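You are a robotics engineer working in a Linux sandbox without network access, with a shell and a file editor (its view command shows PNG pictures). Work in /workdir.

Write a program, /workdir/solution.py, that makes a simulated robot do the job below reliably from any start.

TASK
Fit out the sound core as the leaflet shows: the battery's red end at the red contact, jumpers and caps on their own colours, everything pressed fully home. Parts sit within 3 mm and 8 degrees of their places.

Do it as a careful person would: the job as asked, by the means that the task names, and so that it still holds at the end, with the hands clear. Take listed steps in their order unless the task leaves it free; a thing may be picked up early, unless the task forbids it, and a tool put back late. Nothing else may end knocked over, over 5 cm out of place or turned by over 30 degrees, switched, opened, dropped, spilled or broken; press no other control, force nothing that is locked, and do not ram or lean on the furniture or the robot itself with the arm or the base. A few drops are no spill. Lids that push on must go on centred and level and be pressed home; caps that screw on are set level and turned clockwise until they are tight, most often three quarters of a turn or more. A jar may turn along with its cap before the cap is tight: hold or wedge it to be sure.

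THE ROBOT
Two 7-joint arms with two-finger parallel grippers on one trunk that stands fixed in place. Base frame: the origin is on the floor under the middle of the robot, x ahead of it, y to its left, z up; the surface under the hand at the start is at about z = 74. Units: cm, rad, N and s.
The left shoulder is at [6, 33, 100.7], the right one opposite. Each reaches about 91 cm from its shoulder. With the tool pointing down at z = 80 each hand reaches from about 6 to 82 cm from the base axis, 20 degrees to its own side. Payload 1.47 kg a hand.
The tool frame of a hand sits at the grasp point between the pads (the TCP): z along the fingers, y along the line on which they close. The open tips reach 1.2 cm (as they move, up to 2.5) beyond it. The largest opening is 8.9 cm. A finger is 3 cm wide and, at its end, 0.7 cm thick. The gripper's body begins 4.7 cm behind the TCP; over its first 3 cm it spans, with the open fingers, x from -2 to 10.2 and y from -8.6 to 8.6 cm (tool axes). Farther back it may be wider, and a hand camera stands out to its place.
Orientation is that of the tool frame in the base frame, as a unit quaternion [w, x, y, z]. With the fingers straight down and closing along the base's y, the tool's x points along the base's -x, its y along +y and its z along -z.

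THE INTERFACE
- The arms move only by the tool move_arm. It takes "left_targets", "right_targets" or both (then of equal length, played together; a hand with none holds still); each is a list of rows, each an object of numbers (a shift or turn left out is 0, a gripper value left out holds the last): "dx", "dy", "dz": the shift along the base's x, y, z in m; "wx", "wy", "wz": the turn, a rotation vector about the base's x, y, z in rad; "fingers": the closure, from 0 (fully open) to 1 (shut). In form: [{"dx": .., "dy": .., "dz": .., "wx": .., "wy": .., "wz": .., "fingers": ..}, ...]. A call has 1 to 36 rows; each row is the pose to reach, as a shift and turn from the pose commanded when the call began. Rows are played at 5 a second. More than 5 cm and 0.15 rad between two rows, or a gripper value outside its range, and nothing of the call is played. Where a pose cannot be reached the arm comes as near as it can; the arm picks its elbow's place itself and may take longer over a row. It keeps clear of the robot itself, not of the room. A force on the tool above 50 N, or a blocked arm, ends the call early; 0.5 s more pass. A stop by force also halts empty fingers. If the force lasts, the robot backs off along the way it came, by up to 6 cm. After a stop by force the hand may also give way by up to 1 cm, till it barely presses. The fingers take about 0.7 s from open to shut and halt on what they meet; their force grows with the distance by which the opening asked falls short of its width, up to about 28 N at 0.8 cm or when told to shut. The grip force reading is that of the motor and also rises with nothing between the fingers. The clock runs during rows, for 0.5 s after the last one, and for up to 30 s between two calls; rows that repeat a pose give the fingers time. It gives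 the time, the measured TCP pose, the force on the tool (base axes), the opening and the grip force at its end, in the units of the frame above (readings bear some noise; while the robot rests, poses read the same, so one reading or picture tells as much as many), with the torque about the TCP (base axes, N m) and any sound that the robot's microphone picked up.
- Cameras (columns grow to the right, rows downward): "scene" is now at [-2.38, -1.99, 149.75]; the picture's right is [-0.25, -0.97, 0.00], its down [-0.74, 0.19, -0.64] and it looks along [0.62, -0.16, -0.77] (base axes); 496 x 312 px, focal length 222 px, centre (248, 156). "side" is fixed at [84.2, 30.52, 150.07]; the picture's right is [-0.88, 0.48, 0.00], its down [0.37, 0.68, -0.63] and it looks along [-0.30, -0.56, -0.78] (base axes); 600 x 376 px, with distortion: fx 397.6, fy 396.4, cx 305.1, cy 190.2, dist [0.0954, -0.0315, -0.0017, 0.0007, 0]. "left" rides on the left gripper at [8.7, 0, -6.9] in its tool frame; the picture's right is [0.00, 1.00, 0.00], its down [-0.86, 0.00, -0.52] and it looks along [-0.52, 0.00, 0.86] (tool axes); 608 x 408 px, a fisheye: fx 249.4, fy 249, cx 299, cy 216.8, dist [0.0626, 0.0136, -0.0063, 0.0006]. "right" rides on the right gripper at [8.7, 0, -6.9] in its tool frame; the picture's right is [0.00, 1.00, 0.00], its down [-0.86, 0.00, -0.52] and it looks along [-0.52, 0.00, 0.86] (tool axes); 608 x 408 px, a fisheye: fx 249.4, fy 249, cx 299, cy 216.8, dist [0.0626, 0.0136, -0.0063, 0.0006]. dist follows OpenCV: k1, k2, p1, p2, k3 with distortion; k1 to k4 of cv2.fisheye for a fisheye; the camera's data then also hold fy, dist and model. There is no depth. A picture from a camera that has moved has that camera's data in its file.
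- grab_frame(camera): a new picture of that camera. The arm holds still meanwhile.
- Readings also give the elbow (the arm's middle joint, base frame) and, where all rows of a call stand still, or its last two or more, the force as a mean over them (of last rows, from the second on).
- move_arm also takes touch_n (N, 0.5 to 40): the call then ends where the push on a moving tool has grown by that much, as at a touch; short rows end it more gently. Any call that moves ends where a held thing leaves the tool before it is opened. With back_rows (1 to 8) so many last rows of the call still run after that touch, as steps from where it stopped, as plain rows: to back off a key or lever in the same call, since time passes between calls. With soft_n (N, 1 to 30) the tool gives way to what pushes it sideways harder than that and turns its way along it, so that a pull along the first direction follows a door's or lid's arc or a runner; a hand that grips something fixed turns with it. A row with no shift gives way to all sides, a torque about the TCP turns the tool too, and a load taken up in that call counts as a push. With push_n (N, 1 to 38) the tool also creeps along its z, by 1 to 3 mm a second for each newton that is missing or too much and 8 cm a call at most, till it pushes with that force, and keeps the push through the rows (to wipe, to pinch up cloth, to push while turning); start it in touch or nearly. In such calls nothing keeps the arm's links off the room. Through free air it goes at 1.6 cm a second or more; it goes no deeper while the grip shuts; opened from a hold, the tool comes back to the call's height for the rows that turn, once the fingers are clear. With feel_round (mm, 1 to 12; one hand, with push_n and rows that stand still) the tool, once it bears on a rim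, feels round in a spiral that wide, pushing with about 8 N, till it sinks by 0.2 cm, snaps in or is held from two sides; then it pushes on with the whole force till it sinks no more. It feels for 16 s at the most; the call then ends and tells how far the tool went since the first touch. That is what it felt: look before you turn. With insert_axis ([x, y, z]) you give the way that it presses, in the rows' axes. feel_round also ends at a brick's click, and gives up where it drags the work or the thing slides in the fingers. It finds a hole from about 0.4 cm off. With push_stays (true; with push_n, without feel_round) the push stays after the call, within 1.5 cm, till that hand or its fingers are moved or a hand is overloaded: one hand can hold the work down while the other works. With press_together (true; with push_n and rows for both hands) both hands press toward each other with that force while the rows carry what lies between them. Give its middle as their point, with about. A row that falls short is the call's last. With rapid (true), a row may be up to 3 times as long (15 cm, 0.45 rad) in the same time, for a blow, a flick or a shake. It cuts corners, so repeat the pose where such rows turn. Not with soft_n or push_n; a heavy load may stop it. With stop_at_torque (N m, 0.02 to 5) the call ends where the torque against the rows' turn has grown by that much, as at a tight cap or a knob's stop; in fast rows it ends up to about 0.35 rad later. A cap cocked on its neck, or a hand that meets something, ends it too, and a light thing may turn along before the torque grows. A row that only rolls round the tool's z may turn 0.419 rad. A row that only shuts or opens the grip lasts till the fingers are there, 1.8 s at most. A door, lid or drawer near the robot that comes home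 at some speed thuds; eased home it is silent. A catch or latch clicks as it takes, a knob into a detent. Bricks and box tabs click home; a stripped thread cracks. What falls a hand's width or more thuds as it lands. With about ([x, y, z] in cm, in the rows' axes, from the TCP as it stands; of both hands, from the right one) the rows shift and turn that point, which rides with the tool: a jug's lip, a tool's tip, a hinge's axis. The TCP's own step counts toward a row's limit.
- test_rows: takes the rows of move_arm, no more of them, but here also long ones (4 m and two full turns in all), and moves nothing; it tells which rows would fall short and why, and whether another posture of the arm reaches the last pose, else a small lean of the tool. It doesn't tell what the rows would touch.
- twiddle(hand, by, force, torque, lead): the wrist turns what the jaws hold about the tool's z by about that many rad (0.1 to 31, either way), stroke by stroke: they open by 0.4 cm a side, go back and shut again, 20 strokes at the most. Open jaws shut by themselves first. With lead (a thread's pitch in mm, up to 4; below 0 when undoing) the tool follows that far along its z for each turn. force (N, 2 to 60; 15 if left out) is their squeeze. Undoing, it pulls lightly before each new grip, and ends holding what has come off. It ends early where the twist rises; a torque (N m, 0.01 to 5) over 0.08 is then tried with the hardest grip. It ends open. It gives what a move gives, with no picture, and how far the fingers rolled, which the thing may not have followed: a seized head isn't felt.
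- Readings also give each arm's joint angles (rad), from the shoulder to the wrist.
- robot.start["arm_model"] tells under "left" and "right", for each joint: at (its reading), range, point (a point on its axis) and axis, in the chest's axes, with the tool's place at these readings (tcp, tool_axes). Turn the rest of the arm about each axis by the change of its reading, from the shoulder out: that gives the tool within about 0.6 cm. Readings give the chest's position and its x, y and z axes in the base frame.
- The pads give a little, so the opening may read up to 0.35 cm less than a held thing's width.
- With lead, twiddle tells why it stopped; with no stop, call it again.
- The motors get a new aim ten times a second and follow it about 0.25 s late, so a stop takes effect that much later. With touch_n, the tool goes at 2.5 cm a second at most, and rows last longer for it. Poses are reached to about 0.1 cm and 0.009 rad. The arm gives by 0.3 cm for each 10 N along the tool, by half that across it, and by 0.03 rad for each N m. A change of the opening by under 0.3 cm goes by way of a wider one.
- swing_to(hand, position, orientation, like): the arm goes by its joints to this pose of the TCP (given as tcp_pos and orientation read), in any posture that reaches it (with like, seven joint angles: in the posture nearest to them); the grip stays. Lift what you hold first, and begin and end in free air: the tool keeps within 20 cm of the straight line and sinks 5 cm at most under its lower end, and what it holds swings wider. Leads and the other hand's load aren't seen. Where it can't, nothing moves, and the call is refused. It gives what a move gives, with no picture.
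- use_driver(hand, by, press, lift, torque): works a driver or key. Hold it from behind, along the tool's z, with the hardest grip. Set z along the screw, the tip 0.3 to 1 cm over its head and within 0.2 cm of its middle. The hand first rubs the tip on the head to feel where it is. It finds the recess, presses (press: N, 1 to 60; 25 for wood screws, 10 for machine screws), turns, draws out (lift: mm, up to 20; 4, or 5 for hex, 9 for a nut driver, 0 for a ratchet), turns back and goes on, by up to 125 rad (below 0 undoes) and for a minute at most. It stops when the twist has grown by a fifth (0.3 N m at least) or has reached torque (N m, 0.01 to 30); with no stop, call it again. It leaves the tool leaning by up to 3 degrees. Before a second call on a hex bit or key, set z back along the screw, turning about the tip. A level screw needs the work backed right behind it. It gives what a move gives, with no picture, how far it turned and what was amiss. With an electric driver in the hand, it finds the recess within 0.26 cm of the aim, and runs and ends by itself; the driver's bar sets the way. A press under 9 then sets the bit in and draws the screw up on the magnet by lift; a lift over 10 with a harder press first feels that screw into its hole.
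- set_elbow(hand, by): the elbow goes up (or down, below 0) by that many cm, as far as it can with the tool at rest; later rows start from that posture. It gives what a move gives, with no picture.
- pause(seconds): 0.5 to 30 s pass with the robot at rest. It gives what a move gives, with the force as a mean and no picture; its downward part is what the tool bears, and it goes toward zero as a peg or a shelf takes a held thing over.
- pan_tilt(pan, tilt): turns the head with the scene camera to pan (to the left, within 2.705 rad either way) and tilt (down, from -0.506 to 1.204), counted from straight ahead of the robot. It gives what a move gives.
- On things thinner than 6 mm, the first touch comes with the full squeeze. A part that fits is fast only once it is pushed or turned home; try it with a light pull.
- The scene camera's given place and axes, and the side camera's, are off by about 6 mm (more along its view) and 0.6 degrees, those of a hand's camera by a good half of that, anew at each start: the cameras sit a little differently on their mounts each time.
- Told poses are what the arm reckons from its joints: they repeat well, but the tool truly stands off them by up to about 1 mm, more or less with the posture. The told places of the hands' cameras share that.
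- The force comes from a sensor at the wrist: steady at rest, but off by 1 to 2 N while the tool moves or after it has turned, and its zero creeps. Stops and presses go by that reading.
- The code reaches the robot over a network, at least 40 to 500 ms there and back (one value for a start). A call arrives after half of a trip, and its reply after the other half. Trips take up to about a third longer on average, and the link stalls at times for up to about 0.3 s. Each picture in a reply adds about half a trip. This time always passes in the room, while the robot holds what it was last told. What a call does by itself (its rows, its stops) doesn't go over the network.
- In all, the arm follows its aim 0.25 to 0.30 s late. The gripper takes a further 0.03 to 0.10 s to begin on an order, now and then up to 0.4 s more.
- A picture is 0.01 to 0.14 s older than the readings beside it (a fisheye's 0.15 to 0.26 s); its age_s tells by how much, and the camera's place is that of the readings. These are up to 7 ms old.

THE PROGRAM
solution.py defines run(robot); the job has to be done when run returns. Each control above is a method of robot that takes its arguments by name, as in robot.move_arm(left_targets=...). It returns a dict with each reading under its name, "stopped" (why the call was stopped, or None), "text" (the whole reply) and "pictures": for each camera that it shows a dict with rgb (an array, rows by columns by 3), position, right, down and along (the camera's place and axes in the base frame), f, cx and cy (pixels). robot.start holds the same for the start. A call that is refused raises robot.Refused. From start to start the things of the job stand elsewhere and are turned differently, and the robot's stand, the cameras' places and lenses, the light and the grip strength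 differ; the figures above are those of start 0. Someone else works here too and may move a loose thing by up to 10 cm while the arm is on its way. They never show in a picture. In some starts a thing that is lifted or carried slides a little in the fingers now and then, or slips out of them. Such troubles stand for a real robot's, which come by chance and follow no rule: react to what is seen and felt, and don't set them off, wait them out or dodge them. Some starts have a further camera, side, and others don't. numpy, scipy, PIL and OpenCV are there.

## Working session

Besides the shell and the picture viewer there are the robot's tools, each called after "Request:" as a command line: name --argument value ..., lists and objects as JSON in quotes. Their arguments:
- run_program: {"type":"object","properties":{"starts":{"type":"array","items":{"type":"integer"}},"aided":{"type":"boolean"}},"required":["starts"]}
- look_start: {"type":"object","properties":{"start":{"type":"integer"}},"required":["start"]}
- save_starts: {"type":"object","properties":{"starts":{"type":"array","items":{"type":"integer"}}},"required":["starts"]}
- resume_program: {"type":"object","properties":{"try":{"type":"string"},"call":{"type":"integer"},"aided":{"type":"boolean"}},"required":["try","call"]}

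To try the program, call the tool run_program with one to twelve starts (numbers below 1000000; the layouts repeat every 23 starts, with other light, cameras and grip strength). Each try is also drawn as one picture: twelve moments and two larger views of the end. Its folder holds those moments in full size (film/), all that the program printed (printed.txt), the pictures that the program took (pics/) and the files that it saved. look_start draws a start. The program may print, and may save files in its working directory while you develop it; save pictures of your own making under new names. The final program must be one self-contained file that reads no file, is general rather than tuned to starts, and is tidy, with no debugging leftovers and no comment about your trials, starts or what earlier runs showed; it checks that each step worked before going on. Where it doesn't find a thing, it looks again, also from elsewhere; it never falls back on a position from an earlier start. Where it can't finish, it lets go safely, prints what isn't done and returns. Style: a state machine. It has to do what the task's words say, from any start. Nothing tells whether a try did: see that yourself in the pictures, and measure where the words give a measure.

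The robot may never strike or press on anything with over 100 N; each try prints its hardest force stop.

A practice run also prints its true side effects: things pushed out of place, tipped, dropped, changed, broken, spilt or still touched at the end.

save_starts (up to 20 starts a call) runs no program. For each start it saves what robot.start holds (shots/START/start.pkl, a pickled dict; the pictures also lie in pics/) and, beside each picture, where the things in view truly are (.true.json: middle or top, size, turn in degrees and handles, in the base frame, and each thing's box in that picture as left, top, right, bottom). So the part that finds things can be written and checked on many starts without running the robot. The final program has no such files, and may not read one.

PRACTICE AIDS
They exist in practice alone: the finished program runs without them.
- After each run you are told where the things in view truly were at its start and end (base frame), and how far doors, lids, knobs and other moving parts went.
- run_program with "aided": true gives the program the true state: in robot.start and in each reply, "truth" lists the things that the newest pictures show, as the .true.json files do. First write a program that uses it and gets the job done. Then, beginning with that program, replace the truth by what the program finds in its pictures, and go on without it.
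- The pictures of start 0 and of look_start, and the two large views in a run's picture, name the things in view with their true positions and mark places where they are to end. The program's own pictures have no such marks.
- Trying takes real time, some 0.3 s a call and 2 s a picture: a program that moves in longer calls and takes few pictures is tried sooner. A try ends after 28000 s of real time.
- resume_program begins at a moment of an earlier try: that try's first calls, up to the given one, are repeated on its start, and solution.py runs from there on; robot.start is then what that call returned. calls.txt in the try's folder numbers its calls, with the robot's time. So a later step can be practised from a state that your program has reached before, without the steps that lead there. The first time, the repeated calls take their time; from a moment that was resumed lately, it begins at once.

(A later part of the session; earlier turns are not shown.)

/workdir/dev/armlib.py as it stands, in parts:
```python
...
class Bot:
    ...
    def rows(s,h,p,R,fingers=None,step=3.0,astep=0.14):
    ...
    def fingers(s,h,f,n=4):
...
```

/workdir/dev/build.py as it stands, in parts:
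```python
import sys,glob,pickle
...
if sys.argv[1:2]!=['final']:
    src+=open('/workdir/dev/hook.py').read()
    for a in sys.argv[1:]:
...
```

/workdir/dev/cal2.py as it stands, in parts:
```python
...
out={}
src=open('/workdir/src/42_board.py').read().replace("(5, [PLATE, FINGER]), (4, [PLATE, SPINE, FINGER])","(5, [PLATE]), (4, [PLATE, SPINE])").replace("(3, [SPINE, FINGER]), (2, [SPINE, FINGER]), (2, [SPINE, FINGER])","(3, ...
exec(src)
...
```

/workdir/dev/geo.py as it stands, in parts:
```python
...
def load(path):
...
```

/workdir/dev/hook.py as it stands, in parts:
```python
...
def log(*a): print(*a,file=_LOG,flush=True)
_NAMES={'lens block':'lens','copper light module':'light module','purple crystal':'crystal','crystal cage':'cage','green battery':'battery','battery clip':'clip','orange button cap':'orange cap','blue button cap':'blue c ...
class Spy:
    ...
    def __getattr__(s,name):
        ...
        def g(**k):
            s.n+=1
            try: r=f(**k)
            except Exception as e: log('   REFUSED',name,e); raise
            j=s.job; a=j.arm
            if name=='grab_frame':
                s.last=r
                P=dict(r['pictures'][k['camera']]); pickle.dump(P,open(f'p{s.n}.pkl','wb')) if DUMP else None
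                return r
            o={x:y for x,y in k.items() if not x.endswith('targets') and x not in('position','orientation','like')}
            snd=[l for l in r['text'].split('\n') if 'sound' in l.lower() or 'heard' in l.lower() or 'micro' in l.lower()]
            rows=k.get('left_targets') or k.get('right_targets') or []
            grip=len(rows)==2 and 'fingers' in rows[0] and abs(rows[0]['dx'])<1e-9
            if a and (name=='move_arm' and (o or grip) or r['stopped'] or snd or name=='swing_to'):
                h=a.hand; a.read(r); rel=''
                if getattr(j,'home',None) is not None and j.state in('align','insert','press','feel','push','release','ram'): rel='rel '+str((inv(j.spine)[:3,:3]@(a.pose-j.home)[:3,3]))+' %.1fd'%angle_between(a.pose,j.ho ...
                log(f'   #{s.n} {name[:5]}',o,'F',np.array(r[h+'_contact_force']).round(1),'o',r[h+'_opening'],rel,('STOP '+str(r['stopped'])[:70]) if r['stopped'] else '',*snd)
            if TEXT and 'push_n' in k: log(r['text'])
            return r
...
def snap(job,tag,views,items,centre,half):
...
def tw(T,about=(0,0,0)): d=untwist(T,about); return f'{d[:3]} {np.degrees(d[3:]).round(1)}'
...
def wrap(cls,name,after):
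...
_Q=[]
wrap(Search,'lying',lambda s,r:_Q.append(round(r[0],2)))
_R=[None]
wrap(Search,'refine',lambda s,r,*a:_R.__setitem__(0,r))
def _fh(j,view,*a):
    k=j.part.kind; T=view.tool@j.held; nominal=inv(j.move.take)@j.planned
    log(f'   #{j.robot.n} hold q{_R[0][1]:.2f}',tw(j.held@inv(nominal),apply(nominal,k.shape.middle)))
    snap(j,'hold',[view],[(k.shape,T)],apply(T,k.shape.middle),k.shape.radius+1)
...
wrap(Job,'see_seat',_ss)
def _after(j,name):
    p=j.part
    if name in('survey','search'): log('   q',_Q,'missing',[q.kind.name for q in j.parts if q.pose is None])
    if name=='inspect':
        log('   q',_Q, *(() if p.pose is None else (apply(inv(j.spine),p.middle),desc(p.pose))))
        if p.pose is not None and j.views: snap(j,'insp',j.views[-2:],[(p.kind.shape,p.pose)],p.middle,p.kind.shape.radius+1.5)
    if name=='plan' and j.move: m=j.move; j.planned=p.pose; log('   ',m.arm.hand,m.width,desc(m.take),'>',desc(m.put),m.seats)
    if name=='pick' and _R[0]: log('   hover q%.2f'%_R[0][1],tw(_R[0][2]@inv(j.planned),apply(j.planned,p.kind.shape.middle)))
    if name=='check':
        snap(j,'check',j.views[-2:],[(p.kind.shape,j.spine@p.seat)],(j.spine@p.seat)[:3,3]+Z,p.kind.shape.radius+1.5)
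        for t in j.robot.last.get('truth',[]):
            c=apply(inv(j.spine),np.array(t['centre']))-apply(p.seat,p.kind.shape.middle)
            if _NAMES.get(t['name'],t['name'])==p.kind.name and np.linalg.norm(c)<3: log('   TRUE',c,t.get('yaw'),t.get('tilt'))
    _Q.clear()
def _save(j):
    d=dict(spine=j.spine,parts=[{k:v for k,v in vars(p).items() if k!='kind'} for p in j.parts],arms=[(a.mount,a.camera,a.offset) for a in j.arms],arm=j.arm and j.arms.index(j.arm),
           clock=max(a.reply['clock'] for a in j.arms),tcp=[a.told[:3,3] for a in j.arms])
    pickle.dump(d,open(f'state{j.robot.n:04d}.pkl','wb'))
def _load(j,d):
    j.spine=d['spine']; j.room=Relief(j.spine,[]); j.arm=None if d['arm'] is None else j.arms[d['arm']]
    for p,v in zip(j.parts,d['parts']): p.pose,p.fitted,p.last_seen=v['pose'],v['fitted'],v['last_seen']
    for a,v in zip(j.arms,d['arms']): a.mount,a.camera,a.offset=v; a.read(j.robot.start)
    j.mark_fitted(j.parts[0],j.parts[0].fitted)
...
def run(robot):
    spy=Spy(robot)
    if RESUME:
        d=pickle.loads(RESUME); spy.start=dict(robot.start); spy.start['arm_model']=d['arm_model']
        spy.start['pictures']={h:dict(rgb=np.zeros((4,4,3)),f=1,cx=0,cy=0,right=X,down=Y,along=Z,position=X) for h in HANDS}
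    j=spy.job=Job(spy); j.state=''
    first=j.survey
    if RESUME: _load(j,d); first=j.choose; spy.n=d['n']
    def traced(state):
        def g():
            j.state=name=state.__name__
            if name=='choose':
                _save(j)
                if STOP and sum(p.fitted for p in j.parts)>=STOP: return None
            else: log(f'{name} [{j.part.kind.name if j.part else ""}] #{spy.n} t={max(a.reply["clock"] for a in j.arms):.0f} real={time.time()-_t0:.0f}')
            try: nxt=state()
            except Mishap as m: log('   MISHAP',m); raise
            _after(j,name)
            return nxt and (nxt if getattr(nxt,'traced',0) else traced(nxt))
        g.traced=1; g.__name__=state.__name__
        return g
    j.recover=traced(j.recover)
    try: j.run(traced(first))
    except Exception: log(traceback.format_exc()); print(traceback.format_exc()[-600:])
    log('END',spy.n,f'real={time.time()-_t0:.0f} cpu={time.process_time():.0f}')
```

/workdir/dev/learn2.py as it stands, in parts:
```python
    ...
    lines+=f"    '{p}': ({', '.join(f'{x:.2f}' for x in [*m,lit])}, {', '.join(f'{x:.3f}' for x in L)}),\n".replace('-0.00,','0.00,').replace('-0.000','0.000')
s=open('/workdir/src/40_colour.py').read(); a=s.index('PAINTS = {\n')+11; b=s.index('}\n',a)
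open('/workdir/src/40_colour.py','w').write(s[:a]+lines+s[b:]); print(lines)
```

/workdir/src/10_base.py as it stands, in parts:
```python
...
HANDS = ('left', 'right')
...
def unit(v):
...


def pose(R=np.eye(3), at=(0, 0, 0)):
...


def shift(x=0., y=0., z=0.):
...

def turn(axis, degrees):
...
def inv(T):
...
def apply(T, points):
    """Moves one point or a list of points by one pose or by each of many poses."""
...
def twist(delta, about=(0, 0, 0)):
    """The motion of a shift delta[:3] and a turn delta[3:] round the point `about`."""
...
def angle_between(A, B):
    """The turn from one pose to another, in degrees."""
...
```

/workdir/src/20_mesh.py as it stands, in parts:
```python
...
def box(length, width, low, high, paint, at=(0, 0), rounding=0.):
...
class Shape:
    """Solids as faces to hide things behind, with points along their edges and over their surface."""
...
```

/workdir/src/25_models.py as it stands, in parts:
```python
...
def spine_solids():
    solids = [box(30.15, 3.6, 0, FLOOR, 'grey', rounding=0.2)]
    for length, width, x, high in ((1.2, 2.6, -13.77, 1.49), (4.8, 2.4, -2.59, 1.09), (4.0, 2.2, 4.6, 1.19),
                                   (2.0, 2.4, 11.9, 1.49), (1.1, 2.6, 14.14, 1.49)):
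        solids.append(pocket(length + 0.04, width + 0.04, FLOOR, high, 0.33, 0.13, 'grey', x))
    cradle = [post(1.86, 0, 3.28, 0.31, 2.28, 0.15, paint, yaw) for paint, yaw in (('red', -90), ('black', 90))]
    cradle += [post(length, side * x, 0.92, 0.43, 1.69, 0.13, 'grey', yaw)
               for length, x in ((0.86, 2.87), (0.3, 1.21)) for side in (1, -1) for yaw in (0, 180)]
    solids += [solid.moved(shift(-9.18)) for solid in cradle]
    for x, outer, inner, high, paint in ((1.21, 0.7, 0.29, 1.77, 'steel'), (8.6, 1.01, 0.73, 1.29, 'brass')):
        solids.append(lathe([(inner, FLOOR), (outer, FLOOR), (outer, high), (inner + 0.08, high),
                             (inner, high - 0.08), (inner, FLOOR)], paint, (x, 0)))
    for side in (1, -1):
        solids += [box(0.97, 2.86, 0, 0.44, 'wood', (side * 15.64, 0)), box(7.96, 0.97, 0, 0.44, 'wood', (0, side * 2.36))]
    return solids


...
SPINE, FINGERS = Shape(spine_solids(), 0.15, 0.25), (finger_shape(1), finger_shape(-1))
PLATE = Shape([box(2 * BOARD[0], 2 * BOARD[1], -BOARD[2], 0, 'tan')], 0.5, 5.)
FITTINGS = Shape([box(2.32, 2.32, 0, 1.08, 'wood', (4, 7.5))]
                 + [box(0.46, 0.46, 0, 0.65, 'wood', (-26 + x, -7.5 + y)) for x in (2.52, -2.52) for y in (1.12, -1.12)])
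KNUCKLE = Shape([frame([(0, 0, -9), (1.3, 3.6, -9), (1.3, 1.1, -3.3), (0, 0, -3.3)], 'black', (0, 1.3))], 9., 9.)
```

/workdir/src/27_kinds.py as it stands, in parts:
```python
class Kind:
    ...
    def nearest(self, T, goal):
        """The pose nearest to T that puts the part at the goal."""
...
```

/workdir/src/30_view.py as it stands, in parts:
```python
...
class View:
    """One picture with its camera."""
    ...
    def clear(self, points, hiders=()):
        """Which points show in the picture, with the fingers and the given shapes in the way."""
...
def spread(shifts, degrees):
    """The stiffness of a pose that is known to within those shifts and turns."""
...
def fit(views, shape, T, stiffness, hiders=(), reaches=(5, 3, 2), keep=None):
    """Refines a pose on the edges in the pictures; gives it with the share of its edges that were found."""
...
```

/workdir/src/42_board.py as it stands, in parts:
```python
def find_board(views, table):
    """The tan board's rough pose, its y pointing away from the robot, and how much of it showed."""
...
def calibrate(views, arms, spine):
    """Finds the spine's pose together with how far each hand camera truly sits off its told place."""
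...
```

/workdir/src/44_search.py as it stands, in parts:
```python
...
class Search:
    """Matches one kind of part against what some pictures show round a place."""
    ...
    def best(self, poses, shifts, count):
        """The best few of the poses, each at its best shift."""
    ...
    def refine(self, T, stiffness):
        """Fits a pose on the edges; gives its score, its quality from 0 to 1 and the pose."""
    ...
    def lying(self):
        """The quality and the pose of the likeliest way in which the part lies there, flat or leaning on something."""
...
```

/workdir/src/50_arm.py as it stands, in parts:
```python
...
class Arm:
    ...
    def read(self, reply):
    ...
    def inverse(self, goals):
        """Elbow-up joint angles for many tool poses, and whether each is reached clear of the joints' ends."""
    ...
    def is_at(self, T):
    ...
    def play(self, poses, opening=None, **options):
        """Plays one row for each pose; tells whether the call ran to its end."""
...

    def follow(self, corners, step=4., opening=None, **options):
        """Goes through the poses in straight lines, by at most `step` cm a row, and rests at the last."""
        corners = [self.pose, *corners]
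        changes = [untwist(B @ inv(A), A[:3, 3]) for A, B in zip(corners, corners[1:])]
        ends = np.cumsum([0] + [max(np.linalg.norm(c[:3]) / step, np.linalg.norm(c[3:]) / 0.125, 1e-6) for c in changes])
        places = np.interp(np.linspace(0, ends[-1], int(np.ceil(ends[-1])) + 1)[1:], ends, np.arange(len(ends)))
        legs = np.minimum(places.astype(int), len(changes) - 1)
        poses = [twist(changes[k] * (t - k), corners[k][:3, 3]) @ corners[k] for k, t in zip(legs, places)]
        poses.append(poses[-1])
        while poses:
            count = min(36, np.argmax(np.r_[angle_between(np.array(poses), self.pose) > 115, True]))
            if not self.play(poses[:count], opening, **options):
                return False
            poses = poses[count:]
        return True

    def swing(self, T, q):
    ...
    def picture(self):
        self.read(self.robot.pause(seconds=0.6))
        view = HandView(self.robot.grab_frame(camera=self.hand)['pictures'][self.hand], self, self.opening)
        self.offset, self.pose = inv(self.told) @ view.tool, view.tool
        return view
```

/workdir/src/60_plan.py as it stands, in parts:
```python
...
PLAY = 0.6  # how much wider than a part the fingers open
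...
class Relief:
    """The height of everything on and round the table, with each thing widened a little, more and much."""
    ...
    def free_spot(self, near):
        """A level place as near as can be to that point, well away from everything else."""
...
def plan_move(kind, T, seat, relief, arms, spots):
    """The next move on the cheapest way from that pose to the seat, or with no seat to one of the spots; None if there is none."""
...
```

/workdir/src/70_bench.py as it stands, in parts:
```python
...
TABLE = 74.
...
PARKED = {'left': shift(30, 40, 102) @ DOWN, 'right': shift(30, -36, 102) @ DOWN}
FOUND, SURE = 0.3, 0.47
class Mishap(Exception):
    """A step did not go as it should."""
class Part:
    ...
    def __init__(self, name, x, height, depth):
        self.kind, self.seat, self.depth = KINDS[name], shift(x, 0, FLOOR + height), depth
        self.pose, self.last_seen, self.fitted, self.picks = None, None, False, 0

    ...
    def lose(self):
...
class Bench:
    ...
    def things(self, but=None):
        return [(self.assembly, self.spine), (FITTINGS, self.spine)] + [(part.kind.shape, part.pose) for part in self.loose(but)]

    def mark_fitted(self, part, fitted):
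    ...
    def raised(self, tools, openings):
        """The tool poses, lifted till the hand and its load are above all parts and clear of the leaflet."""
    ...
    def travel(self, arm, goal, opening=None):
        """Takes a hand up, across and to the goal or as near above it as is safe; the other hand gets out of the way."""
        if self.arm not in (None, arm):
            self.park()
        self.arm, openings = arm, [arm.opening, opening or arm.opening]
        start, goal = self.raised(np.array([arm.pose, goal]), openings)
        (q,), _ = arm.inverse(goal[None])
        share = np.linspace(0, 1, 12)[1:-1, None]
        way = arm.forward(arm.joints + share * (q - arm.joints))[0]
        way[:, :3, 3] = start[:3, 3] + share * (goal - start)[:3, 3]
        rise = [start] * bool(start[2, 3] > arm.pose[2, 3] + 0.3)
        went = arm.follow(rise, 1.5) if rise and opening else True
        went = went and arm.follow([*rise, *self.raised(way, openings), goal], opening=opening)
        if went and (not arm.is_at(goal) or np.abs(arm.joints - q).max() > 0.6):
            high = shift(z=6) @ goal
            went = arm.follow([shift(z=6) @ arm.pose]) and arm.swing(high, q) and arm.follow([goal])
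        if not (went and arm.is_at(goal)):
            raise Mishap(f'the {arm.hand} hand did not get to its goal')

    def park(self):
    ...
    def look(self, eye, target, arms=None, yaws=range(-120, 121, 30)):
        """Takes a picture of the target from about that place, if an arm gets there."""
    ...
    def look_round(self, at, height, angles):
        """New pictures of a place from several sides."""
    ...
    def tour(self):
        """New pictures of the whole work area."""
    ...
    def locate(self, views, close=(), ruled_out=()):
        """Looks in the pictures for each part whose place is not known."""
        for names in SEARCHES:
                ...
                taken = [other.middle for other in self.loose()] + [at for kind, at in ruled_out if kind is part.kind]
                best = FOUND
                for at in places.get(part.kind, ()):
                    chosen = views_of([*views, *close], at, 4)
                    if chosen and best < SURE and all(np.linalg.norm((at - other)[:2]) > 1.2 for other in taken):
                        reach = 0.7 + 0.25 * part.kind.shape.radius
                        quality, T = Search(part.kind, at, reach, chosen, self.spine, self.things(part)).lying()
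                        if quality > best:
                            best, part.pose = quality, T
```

```bash
cd /workdir/runs/011_start2 && cut -c1-260 log.txt | grep -v '^left_\|^right_\|^chest\|^head\|^clock' | head -90; ls; grep -c swing calls.txt
```

```text
survey [] #0 t=0 real=0
   #5 swing {'hand': 'left'} F [-0.6 -0.1 -0.1] o 8.89  
   #27 swing {'hand': 'right'} F [-0.9  2.   0.8] o 8.89  
   q [np.float64(0.75), np.float64(0.62), np.float64(0.62), np.float64(0.63), np.float64(0.63), np.float64(0.55), np.float64(0.63), np.float64(0.7), np.float64(0.69), np.float64(0.62), np.float64(0.7), np.float64(0.76), np.float64(0.73), np.float64(0.49), np.f
inspect [speaker] #70 t=121 real=192
   #73 swing {'hand': 'left'} F [-0.5 -0.3 -0.4] o 8.89  
   q [np.float64(0.56)] [-28.52  -3.83   1.3 ] 0/-0y4
plan [speaker] #80 t=166 real=237
    left 2.6 0/0y4 > 0/-0y-90 True
pick [speaker] #80 t=166 real=239
   #85 move_ {} F [-0.5 -0.3 -0.3] o 3.15  
   #86 move_ {'touch_n': 5} F [-0.1  0.  -0.1] o 3.15  
   #87 move_ {} F [-0.1  0.3  0.2] o 2.59  
   hover q0.66 [ 0.   -0.04 -0.01] [ 0.1 -0.4  0.1]
carry [speaker] #87 t=182 real=257
   #90 hold q0.51 [-0.07 -0.01  0.08] [0.1 0.7 0. ]
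align [speaker] #90 t=187 real=269
   #93 hold q0.48 [-0.09 -0.    0.14] [0.3 2.2 0. ]
   seat [-0.01 -0.03  0.04] [ 0.   0.1 -0. ] part-seat [0.01 0.03 2.3 ] [ 0.1 -1.5 -0. ]
   #94 move_ {'touch_n': 4} F [ 0.1 -0.1 -0.2] o 2.59 rel [0.05 0.04 1.14] 0.1d 
   #96 hold q0.51 [-0.15 -0.    0.18] [0.4 1.6 0. ]
   seat [-0.   -0.02  0.03] [0. 0. 0.] part-seat [-0.02  0.02  1.15] [ 0.1  0.6 -0.1]
   #97 move_ {'touch_n': 4} F [0.1 0.2 0.1] o 2.59 rel [-0.   -0.01  1.25] 0.2d 
insert [speaker] #97 t=197 real=285
   #98 move_ {'touch_n': 5} F [0.  2.2 1.4] o 2.59 rel [-0.05  0.02 -0.21] 0.3d 
   #99 move_ {'push_n': 8, 'insert_axis': [0, 0, -1]} F [-1.5  4.   7.9] o 2.59 rel [-0.05  0.06 -0.23] 0.2d 
left joints allow a turn about the tool's z of: [2.443, -4.712]
   #100 move_ {'push_n': 16, 'insert_axis': [0, 0, -1]} F [-5.6  6.1 15.4] o 2.59 rel [-0.06  0.11 -0.25] 0.2d 
left joints allow a turn about the tool's z of: [2.443, -4.712]
   #101 move_ {'push_n': 24, 'insert_axis': [0, 0, -1]} F [-9.2  8.7 24.6] o 2.59 rel [-0.06  0.14 -0.27] 0.4d 
left joints allow a turn about the tool's z of: [2.443, -4.712]
   #102 move_ {} F [-0.4 -0.2  0. ] o 3.18 rel [-0.07  0.11 -0.22] 0.4d 
check [speaker] #102 t=210 real=314
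   TRUE [0.03 0.17 0.02] -90.0 0
inspect [battery] #112 t=234 real=344
   q [np.float64(0.72)] [-20.01 -10.67   0.89] -0/-0y82
plan [battery] #122 t=258 real=378
    left 1.8 30/0y82 > 30/-0y-90 True
pick [battery] #122 t=258 real=378
   #127 move_ {} F [ 0.   0.  -0.2] o 2.34  
   #128 move_ {'touch_n': 5} F [-0.2  0.2  0.2] o 2.34  
   #129 move_ {} F [-0.1  0.   0.1] o 1.75  
   hover q0.77 [ 0.01  0.01 -0.01] [ 0.1 -0.   0.7]
carry [battery] #129 t=277 real=402
   #133 swing {'hand': 'left'} F [ 0.1  0.  -0.2] o 1.75  
   #136 hold q0.54 [-0.08 -0.02  0.12] [-0.3 -0.8  0.5]
align [battery] #136 t=291 real=431
   #139 hold q0.57 [-0.12 -0.02  0.16] [-0.4 -1.1  0.7]
   seat [ 0.07  0.06 -0.03] [-0.1  0.1 -0.2] part-seat [-0.11 -0.04  3.21] [-0.   0.1  0.3]
   #140 move_ {'touch_n': 4} F [-0.2  0.1 -0.6] o 1.75 rel [-0.02  0.02  2.04] 0.3d 
   #142 hold q0.55 [-0.14 -0.02  0.17] [-0.4 -1.7  0.8]
   seat [0.07 0.08 0.04] [-0.1  0.1 -0.3] part-seat [-0.03  0.    1.93] [-0.   0.6  0.3]
   #143 move_ {'touch_n': 4} F [ 0.  -0.2 -0.6] o 1.75 rel [ 0.02 -0.03  1.98] 0.2d 
insert [battery] #143 t=301 real=454
   #144 move_ {'touch_n': 5} F [-0.2  2.5  0.5] o 1.75 rel [-0.15  0.04  0.26] 0.4d STOP stopped in row 11 (left hand): the force on the tool changed by as muc
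   #145 move_ {'push_n': 8, 'insert_axis': [0, 0, -1]} F [-3.5  4.3  7.2] o 1.75 rel [-0.13  0.09  0.15] 0.4d 
left joints allow a turn about the tool's z of: [2.269, -5.061]
   #146 move_ {'push_n': 16, 'insert_axis': [0, 0, -1]} F [-7.7  6.4 15. ] o 1.75 rel [-0.1   0.09 -0.36] 0.4d  heard: snap
left joints allow a turn about the tool's z of: [2.269, -5.061]
heard: snap
   #147 move_ {'push_n': 24, 'insert_axis': [0, 0, -1]} F [-10.2   7.8  22.8] o 1.75 rel [-0.1   0.13 -0.43] 0.6d 
left joints allow a turn about the tool's z of: [2.269, -5.061]
   #148 move_ {} F [-0.1 -0.5  0.3] o 2.34 rel [-0.09  0.08 -0.4 ] 0.7d 
check [battery] #148 t=314 real=491
   #153 swing {'hand': 'left'} F [0.1 0.3 0. ] o 8.86  
   TRUE [0.04 0.16 0.02] -90.0 0
END 161 real=531 cpu=33
calls.txt
film
film.png
log.txt
ov0080_insp.jpg
ov0090_hold.jpg
ov0093_hold.jpg
ov0093_seat.jpg
ov0096_hold.jpg
ov0096_seat.jpg
ov0112_check.jpg
ov0122_insp.jpg
ov0136_hold.jpg
ov0139_hold.jpg
ov0139_seat.jpg
ov0142_hold.jpg
ov0142_seat.jpg
ov0161_check.jpg
pics
printed.txt
solution.py
state0070.pkl
state0112.pkl
state0161.pkl
7
```

```bash
cd /workdir/runs/011_start2 && cat > /workdir/dev/mont.py <<'E'
import sys,cv2,numpy as np,glob
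out,W,scale=sys.argv[1],int(sys.argv[2]),float(sys.argv[3]); ims=[]
for f in sys.argv[4:]:
    im=cv2.imread(f); ims+=[im[:,i:i+240] for i in range(0,im.shape[1],240)]
ims+=[np.zeros_like(ims[0])]*(-len(ims)%W)
m=np.vstack([np.hstack(ims[i:i+W]) for i in range(0,len(ims),W)]); cv2.imwrite(f'/workdir/pics/{out}.png',cv2.resize(m,None,fx=scale,fy=scale,interpolation=cv2.INTER_CUBIC))
E
python /workdir/dev/mont.py a 4 1.5 ov0080* ov0090* ov0096* ov0112* ov0136* ov0142* ov0161*; ls pics | head -50; awk '{print $2-p, $0; p=$2}' calls.txt | sed -n '66,112p' | tr '\n' ';'
```

```text
000_left.json
000_left.png
000_right.json
000_right.png
000_scene.json
000_scene.png
000_side.json
000_side.png
010_left.json
010_left.png
014_left.json
014_left.png
018_left.json
018_left.png
021_left.json
021_left.png
025_left.json
025_left.png
029_left.json
029_left.png
038_right.json
038_right.png
042_right.json
042_right.png
045_right.json
045_right.png
049_right.json
049_right.png
053_right.json
053_right.png
056_right.json
056_right.png
060_right.json
060_right.png
064_right.json
064_right.png
068_right.json
068_right.png
072_right.json
072_right.png
077_left.json
077_left.png
081_left.json
081_left.png
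084_left.json
084_left.png
088_left.json
088_left.png
095_left.json
095_left.png
1.6 66 115.8 s pause;0.4 67 116.2 s grab_frame;3.5 68 119.7 s move_arm;1.6 69 121.3 s pause;0.4 70 121.7 s grab_frame;27.1 71 148.8 s move_arm;1.5 72 150.3 s move_arm;2.1 73 152.4 s swing_to;1.5 74 153.9 s move_arm;1.5 75 155.4 s pause;0.4 76 155.8 s grab_frame;4.4 77 160.2 s move_arm;4 78 164.2 s move_arm;1.6 79 165.8 s pause;0.3 80 166.1 s grab_frame;6.3 81 172.4 s move_arm;1.6 82 174.0 s move_arm;1.4 83 175.4 s pause;0.4 84 175.8 s grab_frame;2.1 85 177.9 s move_arm;2.2 86 180.1 s move_arm;1.6 87 181.7 s move_arm;4.2 88 185.9 s move_arm;1.4 89 187.3 s pause;0.5 90 187.8 s grab_frame;1.8 91 189.6 s move_arm;1.5 92 191.1 s pause;0.4 93 191.5 s grab_frame;2.1 94 193.6 s move_arm;1.5 95 195.1 s pause;0.3 96 195.4 s grab_frame;1.7 97 197.1 s move_arm;2.8 98 199.9 s move_arm;2.5 99 202.4 s move_arm;2.6 100 205.0 s move_arm;2.5 101 207.5 s move_arm;2.7 102 210.2 s move_arm;1.7 103 211.9 s move_arm;4.2 104 216.1 s move_arm;3.9 105 220.0 s move_arm;1.5 106 221.5 s pause;0.4 107 221.9 s grab_frame;4.5 108 226.4 s move_arm;4.1 109 230.5 s move_arm;1.6 110 232.1 s move_arm;1.6 111 233.7 s pause;0.4 112 234.1 s grab_frame;
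```

View /workdir/pics/a.png

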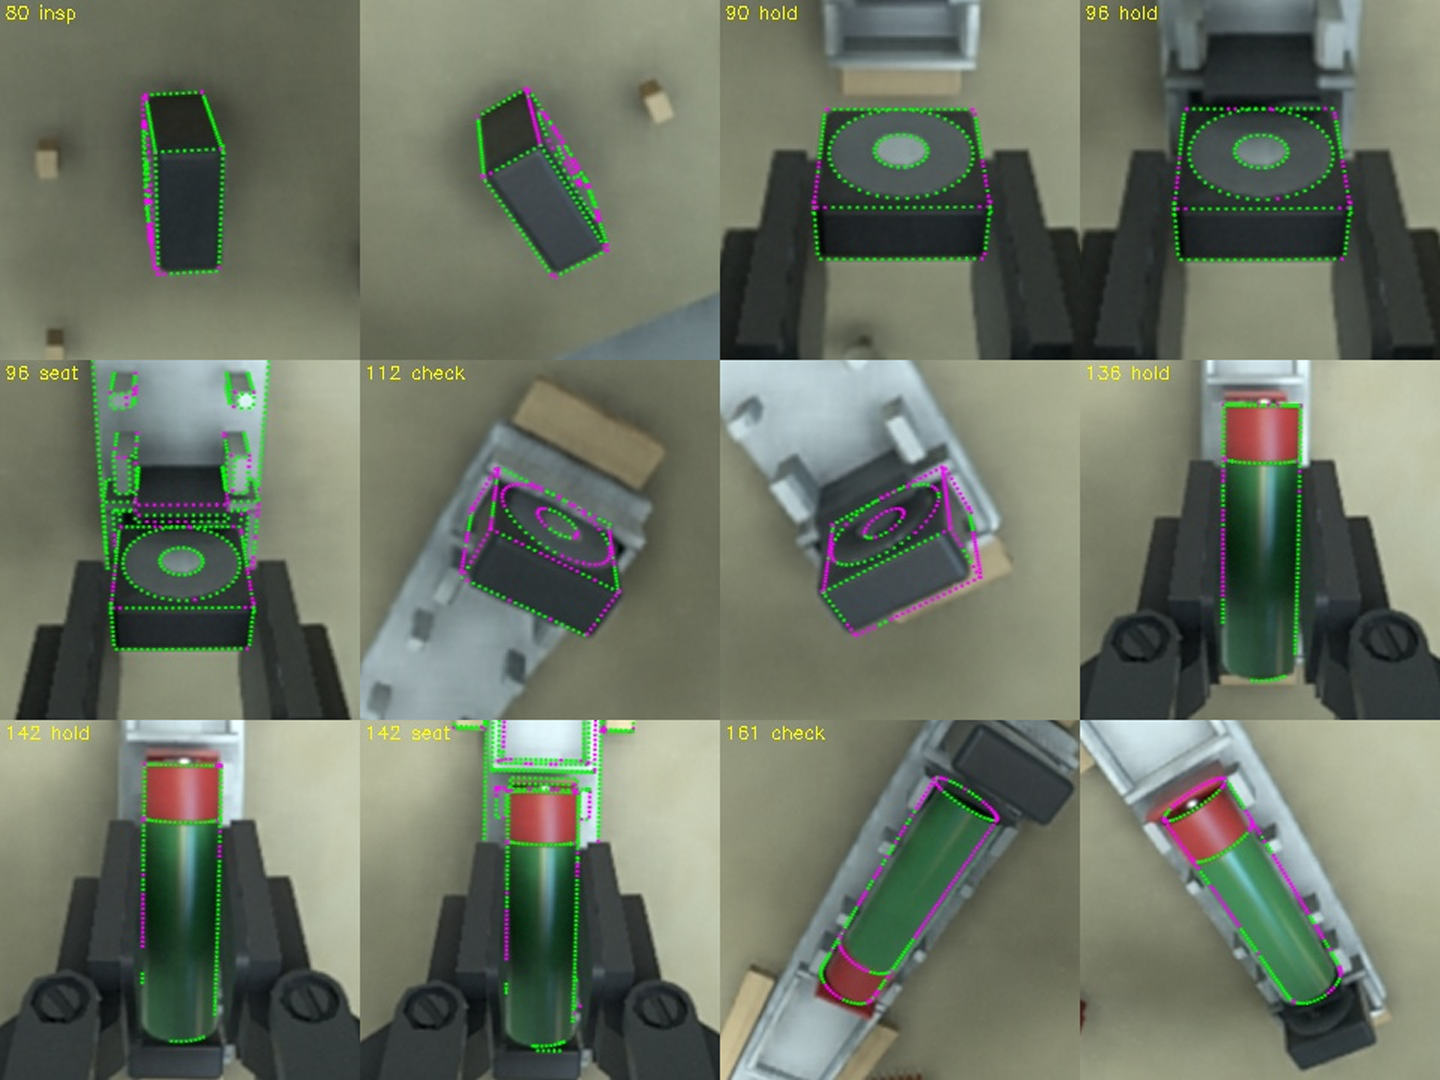

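```bash
cd /workdir && python - <<'E'
import re
# the stops belong to the board
p='src/25_models.py'; s=open(p).read()
s=s.replace("""    for side in (1, -1):
        solids += [box(0.97, 2.86, 0, 0.44, 'wood', (side * 15.64, 0)), box(7.96, 0.97, 0, 0.44, 'wood', (0, side * 2.36))]
""","")
s=s.replace("""FITTINGS = Shape([box(2.32, 2.32, 0, 1.08, 'wood', (4, 7.5))]
""","""FITTINGS = Shape([box(2.32, 2.32, 0, 1.08, 'wood', (4, 7.5))]
                 + [box(0.97, 2.86, 0, 0.44, 'wood', (x, 0)) for x in (15.64, -15.64)]
                 + [box(7.96, 0.97, 0, 0.44, 'wood', (0, y)) for y in (2.36, -2.36)]
""")
open(p,'w').write(s)
for p in ('src/40_colour.py','src/42_board.py','src/44_search.py','src/60_plan.py'):
    s=open(p).read(); s=re.sub(r'\bspine\b','board',s); open(p,'w').write(s)
p='src/42_board.py'; s=open(p).read()
s=s.replace("Finds the board's pose together with","Finds the pose of the board and its bare spine, together with"); open(p,'w').write(s)
p='src/50_arm.py'; s=open(p).read()
s=s.replace("def follow(self, corners, step=4., opening=None, **options):","def follow(self, corners, step=4.8, opening=None, rest=3, **options):")
s=s.replace("and rests at the last.","and rests at the last for some rows.")
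s=s.replace("/ 0.125,","/ 0.14,").replace("poses.append(poses[-1])","poses += poses[-1:] * rest")
s=s.replace("        self.read(self.robot.pause(seconds=0.6))\n","")
open(p,'w').write(s)
p='src/70_bench.py'; s=open(p).read()
s=re.sub(r'self\.spine','self.board',s)
s=s.replace("self.arm, self.board, self.assembly, self.room = None, None, SPINE, None","self.arm, self.board, self.spine, self.assembly, self.room = None, None, None, SPINE, None")
s=s.replace("(self.assembly, self.board)","(self.assembly, self.spine)")
s=s.replace("self.pose, self.last_seen, self.fitted, self.picks = None, None, False, 0","self.pose, self.quality, self.last_seen, self.fitted, self.picks = None, 0, None, False, 0")
s=s.replace("""                best = FOUND
""","""                part.quality = FOUND
""").replace("chosen and best < SURE","chosen and part.quality < SURE").replace("""                        if quality > best:
                            best, part.pose = quality, T
""","""                        if quality > part.quality:
                            part.quality, part.pose = quality, T
""")
s=s.replace("""        went = arm.follow(rise, 1.5) if rise and opening else True
        went = went and arm.follow([*rise, *self.raised(way, openings), goal], opening=opening)
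        if went and (not arm.is_at(goal) or np.abs(arm.joints - q).max() > 0.6):
""","""        went = not rise or arm.follow(rise, 1.5, rest=0)
        went = went and arm.follow([*self.raised(way, openings), goal], opening=opening)
        if went and (not arm.is_at(goal) or abs(arm.joints[2]) > 1.2):
""")
s+='''
    def see_spine(self, view, near, hiders):
        """Finds in a picture where the spine lies now, for it has some play between its stops."""
        found = [fit([view], self.assembly, T, spread((0.2, 0.2, 0.05), (0.1, 0.1, 0.5)), hiders,
                     keep=lambda points: np.linalg.norm(points - near, axis=1) < 9)
                 for T in self.board @ turn(Z, [-0.7, 0, 0.7])]
        self.spine, agreement = max(found, key=lambda item: item[1])
        return agreement
'''
open(p,'w').write(s)
E
cat > src/80_job.py <<'E'


class Job(Bench):
    """The state machine: each state is a method that does one thing, checks it and returns the next state."""

    def __init__(self, robot):
        super().__init__(robot)
        self.robot, self.part, self.move, self.held, self.home = robot, None, None, None, None
        self.ruled_out, self.searches = [], 0

    def survey(self):
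        """Finds the board, calibrates the hand cameras on it and finds the parts."""
        self.board, _ = find_board([View(self.robot.start['pictures'][name]) for name in ('scene', *HANDS)], TABLE)
        self.room = Relief(self.board, [])
        for arm in self.arms:
            arm.swing(PARKED[arm.hand], arm.inverse(PARKED[arm.hand][None])[0][0])
        wide = self.tour()
        for arm, side in zip(self.arms[::-1], (-1, 1)):
            at = apply(self.board, [np.clip(apply(inv(self.board), [60, 10 * side, 0])[0], -8, 8), 0, 1])
            for yaw in (-110, -35, 35, 110):
                self.look(at + 13.5 * Z + 7 * turn(Z, yaw)[:3, 0], at, [arm], [yaw - 15, yaw, yaw + 15])
        self.board, agreement = calibrate(self.views, self.arms, self.board)
        self.spine, self.room = self.board, Relief(self.board, [])
        self.locate(wide, self.views[len(wide):])
        return self.choose

    def choose(self):
        """Takes up the first step of the leaflet that is not done."""
        self.part = next((part for part in self.parts if not part.fitted), None)
        if self.part is None:
            return self.finish
        return self.search if self.part.pose is None else self.plan if self.part.quality > SURE else self.inspect

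    def search(self):
        """Looks for a part whose place is not known: first round where it was last seen, then everywhere."""
        part = self.part
        self.searches += 1
        if self.searches > 5:
            return self.finish
        if part.last_seen is not None and self.searches % 2:
            views = self.look_round(part.last_seen, 20, (90, 180, 270))
        else:
            views = self.tour()
        self.locate(views, ruled_out=self.ruled_out)
        return self.choose

    def inspect(self):
        """Looks at the part from close by, to learn just how it lies."""
        part = self.part
        views = self.look_round(part.middle, 13.5, (105, 255))
        part.quality, T = Search(part.kind, part.middle, 0.9, views, self.board, self.things(part)).lying()
        if part.quality < FOUND:
            part.lose()
            return self.search
        part.pose, self.searches = T, 0
        return self.plan

    def plan(self):
        """Chooses the arm and the grip, and whether the part must be set down on the way."""
        part, relief = self.part, Relief(self.board, self.things(self.part))
        spot = relief.free_spot((48, 0))
        for spots in ([spot], [spot, spot + 0.6 * Z]):
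            self.move = plan_move(part.kind, part.pose, self.spine @ part.seat, relief, self.arms, spots)
            if self.move:
                return self.pick
        return self.finish

    def pick(self):
        """Makes sure from above that the part still lies there, and grips it."""
        part, (arm, width, take, _, _) = self.part, self.move
        part.picks += 1
        if part.picks > 6:
            return self.finish
        grip = inv(part.pose) @ take
        back = pose(at=(part.kind.shape.radius + 0.6) * unit(Z - take[2, 1] * take[:3, 1]))
        self.travel(arm, back @ take, width + PLAY)
        search = Search(part.kind, part.middle, 0.6, [arm.picture()], self.board, self.things(part))
        _, quality, T = search.refine(part.pose, spread((0.2, 0.2, 0.01), (0.1, 0.1, 1)))
        if quality < 0.7 * part.quality:
            return self.inspect
        part.pose, take = T, T @ grip
        if not arm.follow([back @ take, take], 0.5, rest=1, touch_n=5) and np.linalg.norm((arm.pose - take)[:3, 3]) > 0.2:
            raise Mishap(f'the fingers met something on their way to the {part.kind.name}')
        self.held = inv(arm.pose) @ shift(*(arm.pose - take)[:3, 3] @ take[:3, 1] * take[:3, 1]) @ T
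        self.held[:3, :3] = inv(grip)[:3, :3]
        arm.grip(0)
        if not -0.5 < arm.opening - width < 0.15:
            raise Mishap(f'the fingers did not close on the {part.kind.name}')
        self.load, self.gripped = apply(self.held, part.kind.shape.corners), self.held
        return self.carry

    def carry(self):
        self.travel(self.move.arm, self.move.put)
        self.see_hold()
        return self.align if self.move.seats else self.set_down

    def see_hold(self):
        """Takes a picture and learns from it how the part lies between the fingers."""
        kind, view = self.part.kind, self.arm.picture()
        T = view.tool @ self.gripped
        middle, closer = apply(T, kind.shape.middle), view.tool[:3, 1]
        ray = unit(middle - view.eye)
        across = np.cross(closer, ray)
        axes = np.kron(np.eye(2), np.array([across, closer, ray]).T)
        search = Search(kind, middle, 1.2, [view], self.board, self.things(self.part))
        score, quality, kept = search.refine(T, axes @ spread((0.2, 0.1, 0.002), (0.3, 0.1, 0.3)) @ axes.T)
        slides = [twist(np.r_[depth * ray, np.radians(angle) * closer], middle) @ T
                  for depth in (-0.6, 0, 0.6, 1.2) for angle in range(-40, 41, 8)]
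        start = search.best(np.array(slides), np.arange(-1.2, 1.21, 0.08)[:, None] * across, 1)[0]
        other, _, slid = search.refine(start, axes @ spread((0.2, 0.1, 0.1), (0.3, 3, 0.3)) @ axes.T)
        self.dev = score, quality, other, _, kept, slid
        moved = np.linalg.norm(apply(slid, kind.shape.middle) - middle) > 0.4 or angle_between(slid, T) > 5
        if moved and other > 1.15 * score:
            kept = slid
            self.gripped = inv(view.tool) @ slid
        self.held = inv(view.tool) @ kept
        return view

    def seated_tool(self):
        """The tool pose that has the held part in its seat."""
        return self.part.kind.nearest(self.arm.pose @ self.held, self.spine @ self.part.seat) @ inv(self.held)

    def set_down(self):
        arm, part, (_, width, take, put, _) = self.arm, self.part, self.move
        goal = part.kind.nearest(arm.pose @ self.held, put @ inv(take) @ part.pose) @ inv(self.held)
        arm.follow([shift(z=1.2) @ goal, shift(z=-0.1) @ goal], 0.5, rest=1, touch_n=4)
        self.let_go()
        part.quality = 0
        return self.choose

    def let_go(self):
        arm = self.arm
        self.part.pose, self.held, self.load = arm.pose @ self.held, None, np.empty((0, 3))
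        arm.grip(self.move.width + PLAY)

    def align(self):
        arm, part = self.arm, self.part
        self.home = self.seated_tool()
        arm.follow([shift(z=part.depth + 2) @ self.home, shift(z=part.depth + 0.5) @ self.home], 0.5, touch_n=4)
        view = self.see_hold()
        self.see_spine(view, (self.spine @ part.seat)[:3, 3], [(part.kind.shape, view.tool @ self.held)])
        self.home = self.seated_tool()
        return self.insert

    def insert(self):
        arm = self.arm
        arm.follow([shift(z=self.part.depth + 0.3) @ self.home, shift(z=-0.15) @ self.home], 0.2, rest=1, touch_n=4)
        for force in (7, 11, 15, 22):
            arm.play([arm.pose] * 6, push_n=force, insert_axis=[0, 0, -1], **SOFT)
        self.let_go()
        return self.check

    def check(self):
        arm, part, kind = self.arm, self.part, self.part.kind
        self.travel(arm, arm.pose)
        view = arm.picture()
        self.see_spine(view, part.middle, [(kind.shape, part.pose)])
        seat = kind.nearest(part.pose, self.spine @ part.seat)
        search = Search(kind, apply(seat, kind.shape.middle), 1.5, [view], self.board, self.things(part))
        start = search.best(seat[None], np.arange(0, part.depth + 0.3, 0.07)[:, None] * Z, 1)[0]
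        _, quality, part.pose = search.refine(start, spread((0.005, 0.005, 0.2), 0.5))
        self.dev = quality, seat, view
        self.mark_fitted(part, True)
        return self.choose

    def recover(self):
        if self.held is not None:
            self.let_go()
        self.arm.grip(self.move.width + PLAY)
        self.part.quality = 0
        return self.choose

    def finish(self):
        self.park()
        for part in self.parts:
            if not part.fitted:
                print(f'Not done: the {part.kind.name} is not fitted.')

    def run(self, state):
        while state:
            try:
                state = state()
            except Mishap as mishap:
                print(f'Trying again: {mishap}.')
                state = self.recover


def run(robot):
    job = Job(robot)
    job.run(job.survey)
E
python - <<'E'
p='/workdir/dev/hook.py'; s=open(p).read()
a=s.index('def _fh('); b=s.index('def _after(')
s=s[:a]+'''def _true(j,kind,near):
    return [t for t in j.robot.last.get('truth',[]) if _NAMES.get(t['name'],t['name'])==kind.name and np.linalg.norm(np.array(t['centre'])-near)<2.5]
def _fh(j,view,*a):
    k=j.part.kind; T=view.tool@j.held; nominal=inv(j.move.take)@j.planned; m=apply(nominal,k.shape.middle); sc,q,so,qo,kept,slid=j.dev; c=apply(T,k.shape.middle); j.view=view
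    log(f'   #{j.robot.n} hold q{q:.2f}',tw(inv(view.tool)@kept@inv(nominal),m),f'| x{so/sc:.2f}',tw(inv(view.tool)@slid@inv(nominal),m),'SLID' if T[0,3]-kept[0,3]>1e-6 or T[0,3]-kept[0,3]<-1e-6 else '',*[f"true {(np.array(t['centre'])-c)@view.tool[:3,:3]} {t['tilt']}" for t in _true(j,k,c)])
    if j.state=='carry': snap(j,'hold',[view],[(k.shape,T)],c,k.shape.radius+1)
wrap(Job,'see_hold',_fh)
def _ss(j,ag,view,*a):
    k=j.part.kind; seat=j.spine@j.part.seat
    log(f'   spine a{ag:.2f}',tw(inv(j.board@j.part.seat)@seat))
    if j.held is not None: snap(j,'seat',[view],[(k.shape,view.tool@j.held),(j.assembly,j.spine)],seat[:3,3]+Z,k.shape.radius+2)
wrap(Job,'see_spine',_ss)
'''+s[b:]
a=s.index("    if name=='check':"); b=s.index('    _Q.clear()')
s=s[:a]+'''    if name=='check':
        q,seat,view=j.dev; log(f'   seated q{q:.2f}',tw(inv(seat)@p.pose),*[f"true {apply(inv(j.spine),np.array(t['centre']))-apply(p.seat,p.kind.shape.middle)} {t['yaw']} {t['tilt']}" for t in _true(j,p.kind,p.middle)])
        snap(j,'check',[view],[(p.kind.shape,p.pose)],p.middle,p.kind.shape.radius+1.5)
'''+s[b:]
s=s.replace("round(r[0],2)","round(float(r[0]),2)").replace("apply(inv(j.spine),p.middle)","apply(inv(j.board),p.middle)")
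s=s.replace("d=dict(spine=j.spine,","d=dict(spine=j.spine,board=j.board,").replace("j.spine=d['spine']; j.room=Relief(j.spine,[])","j.spine,j.board=d['spine'],d['board']; j.room=Relief(j.board,[])")
s=s.replace("p.pose,p.fitted,p.last_seen=v['pose'],v['fitted'],v['last_seen']","vars(p).update({k:v[k] for k in ('pose','fitted','last_seen','quality')})")
s=s.replace("if 'sound' in l.lower() or 'heard' in l.lower() or 'micro' in l.lower()","if 'heard' in l.lower()")
s=s.replace("not in('position','orientation','like')","not in('position','orientation','like','insert_axis')")
s=s.replace("str(r['stopped'])[:70]","str(r['stopped'])[:150].replace('the force on the tool changed by as much as','touch').replace('stopped in ','')")
s=s.replace("    spy=Spy(robot)\n","    spy=Spy(robot); log(os.getcwd(),globals().get('SOFT'))\n")
open(p,'w').write(s)
E
python dev/build.py "SOFT={}" "_run=run
def run(robot):
    if robot.start['left_tcp_pos'][0]*100%2>=1: SOFT['soft_n']=2
    _run(robot)"; python - <<'E'
import pickle
for s in (2,7,10,12,22,0,5): print(s,pickle.load(open(f'/workdir/shots/{s}/start.pkl','rb'))['left_tcp_pos'][0]*100%2>=1)
E
```

```text
2 False
7 True
10 True
12 False
22 False
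0 True
5 False
```

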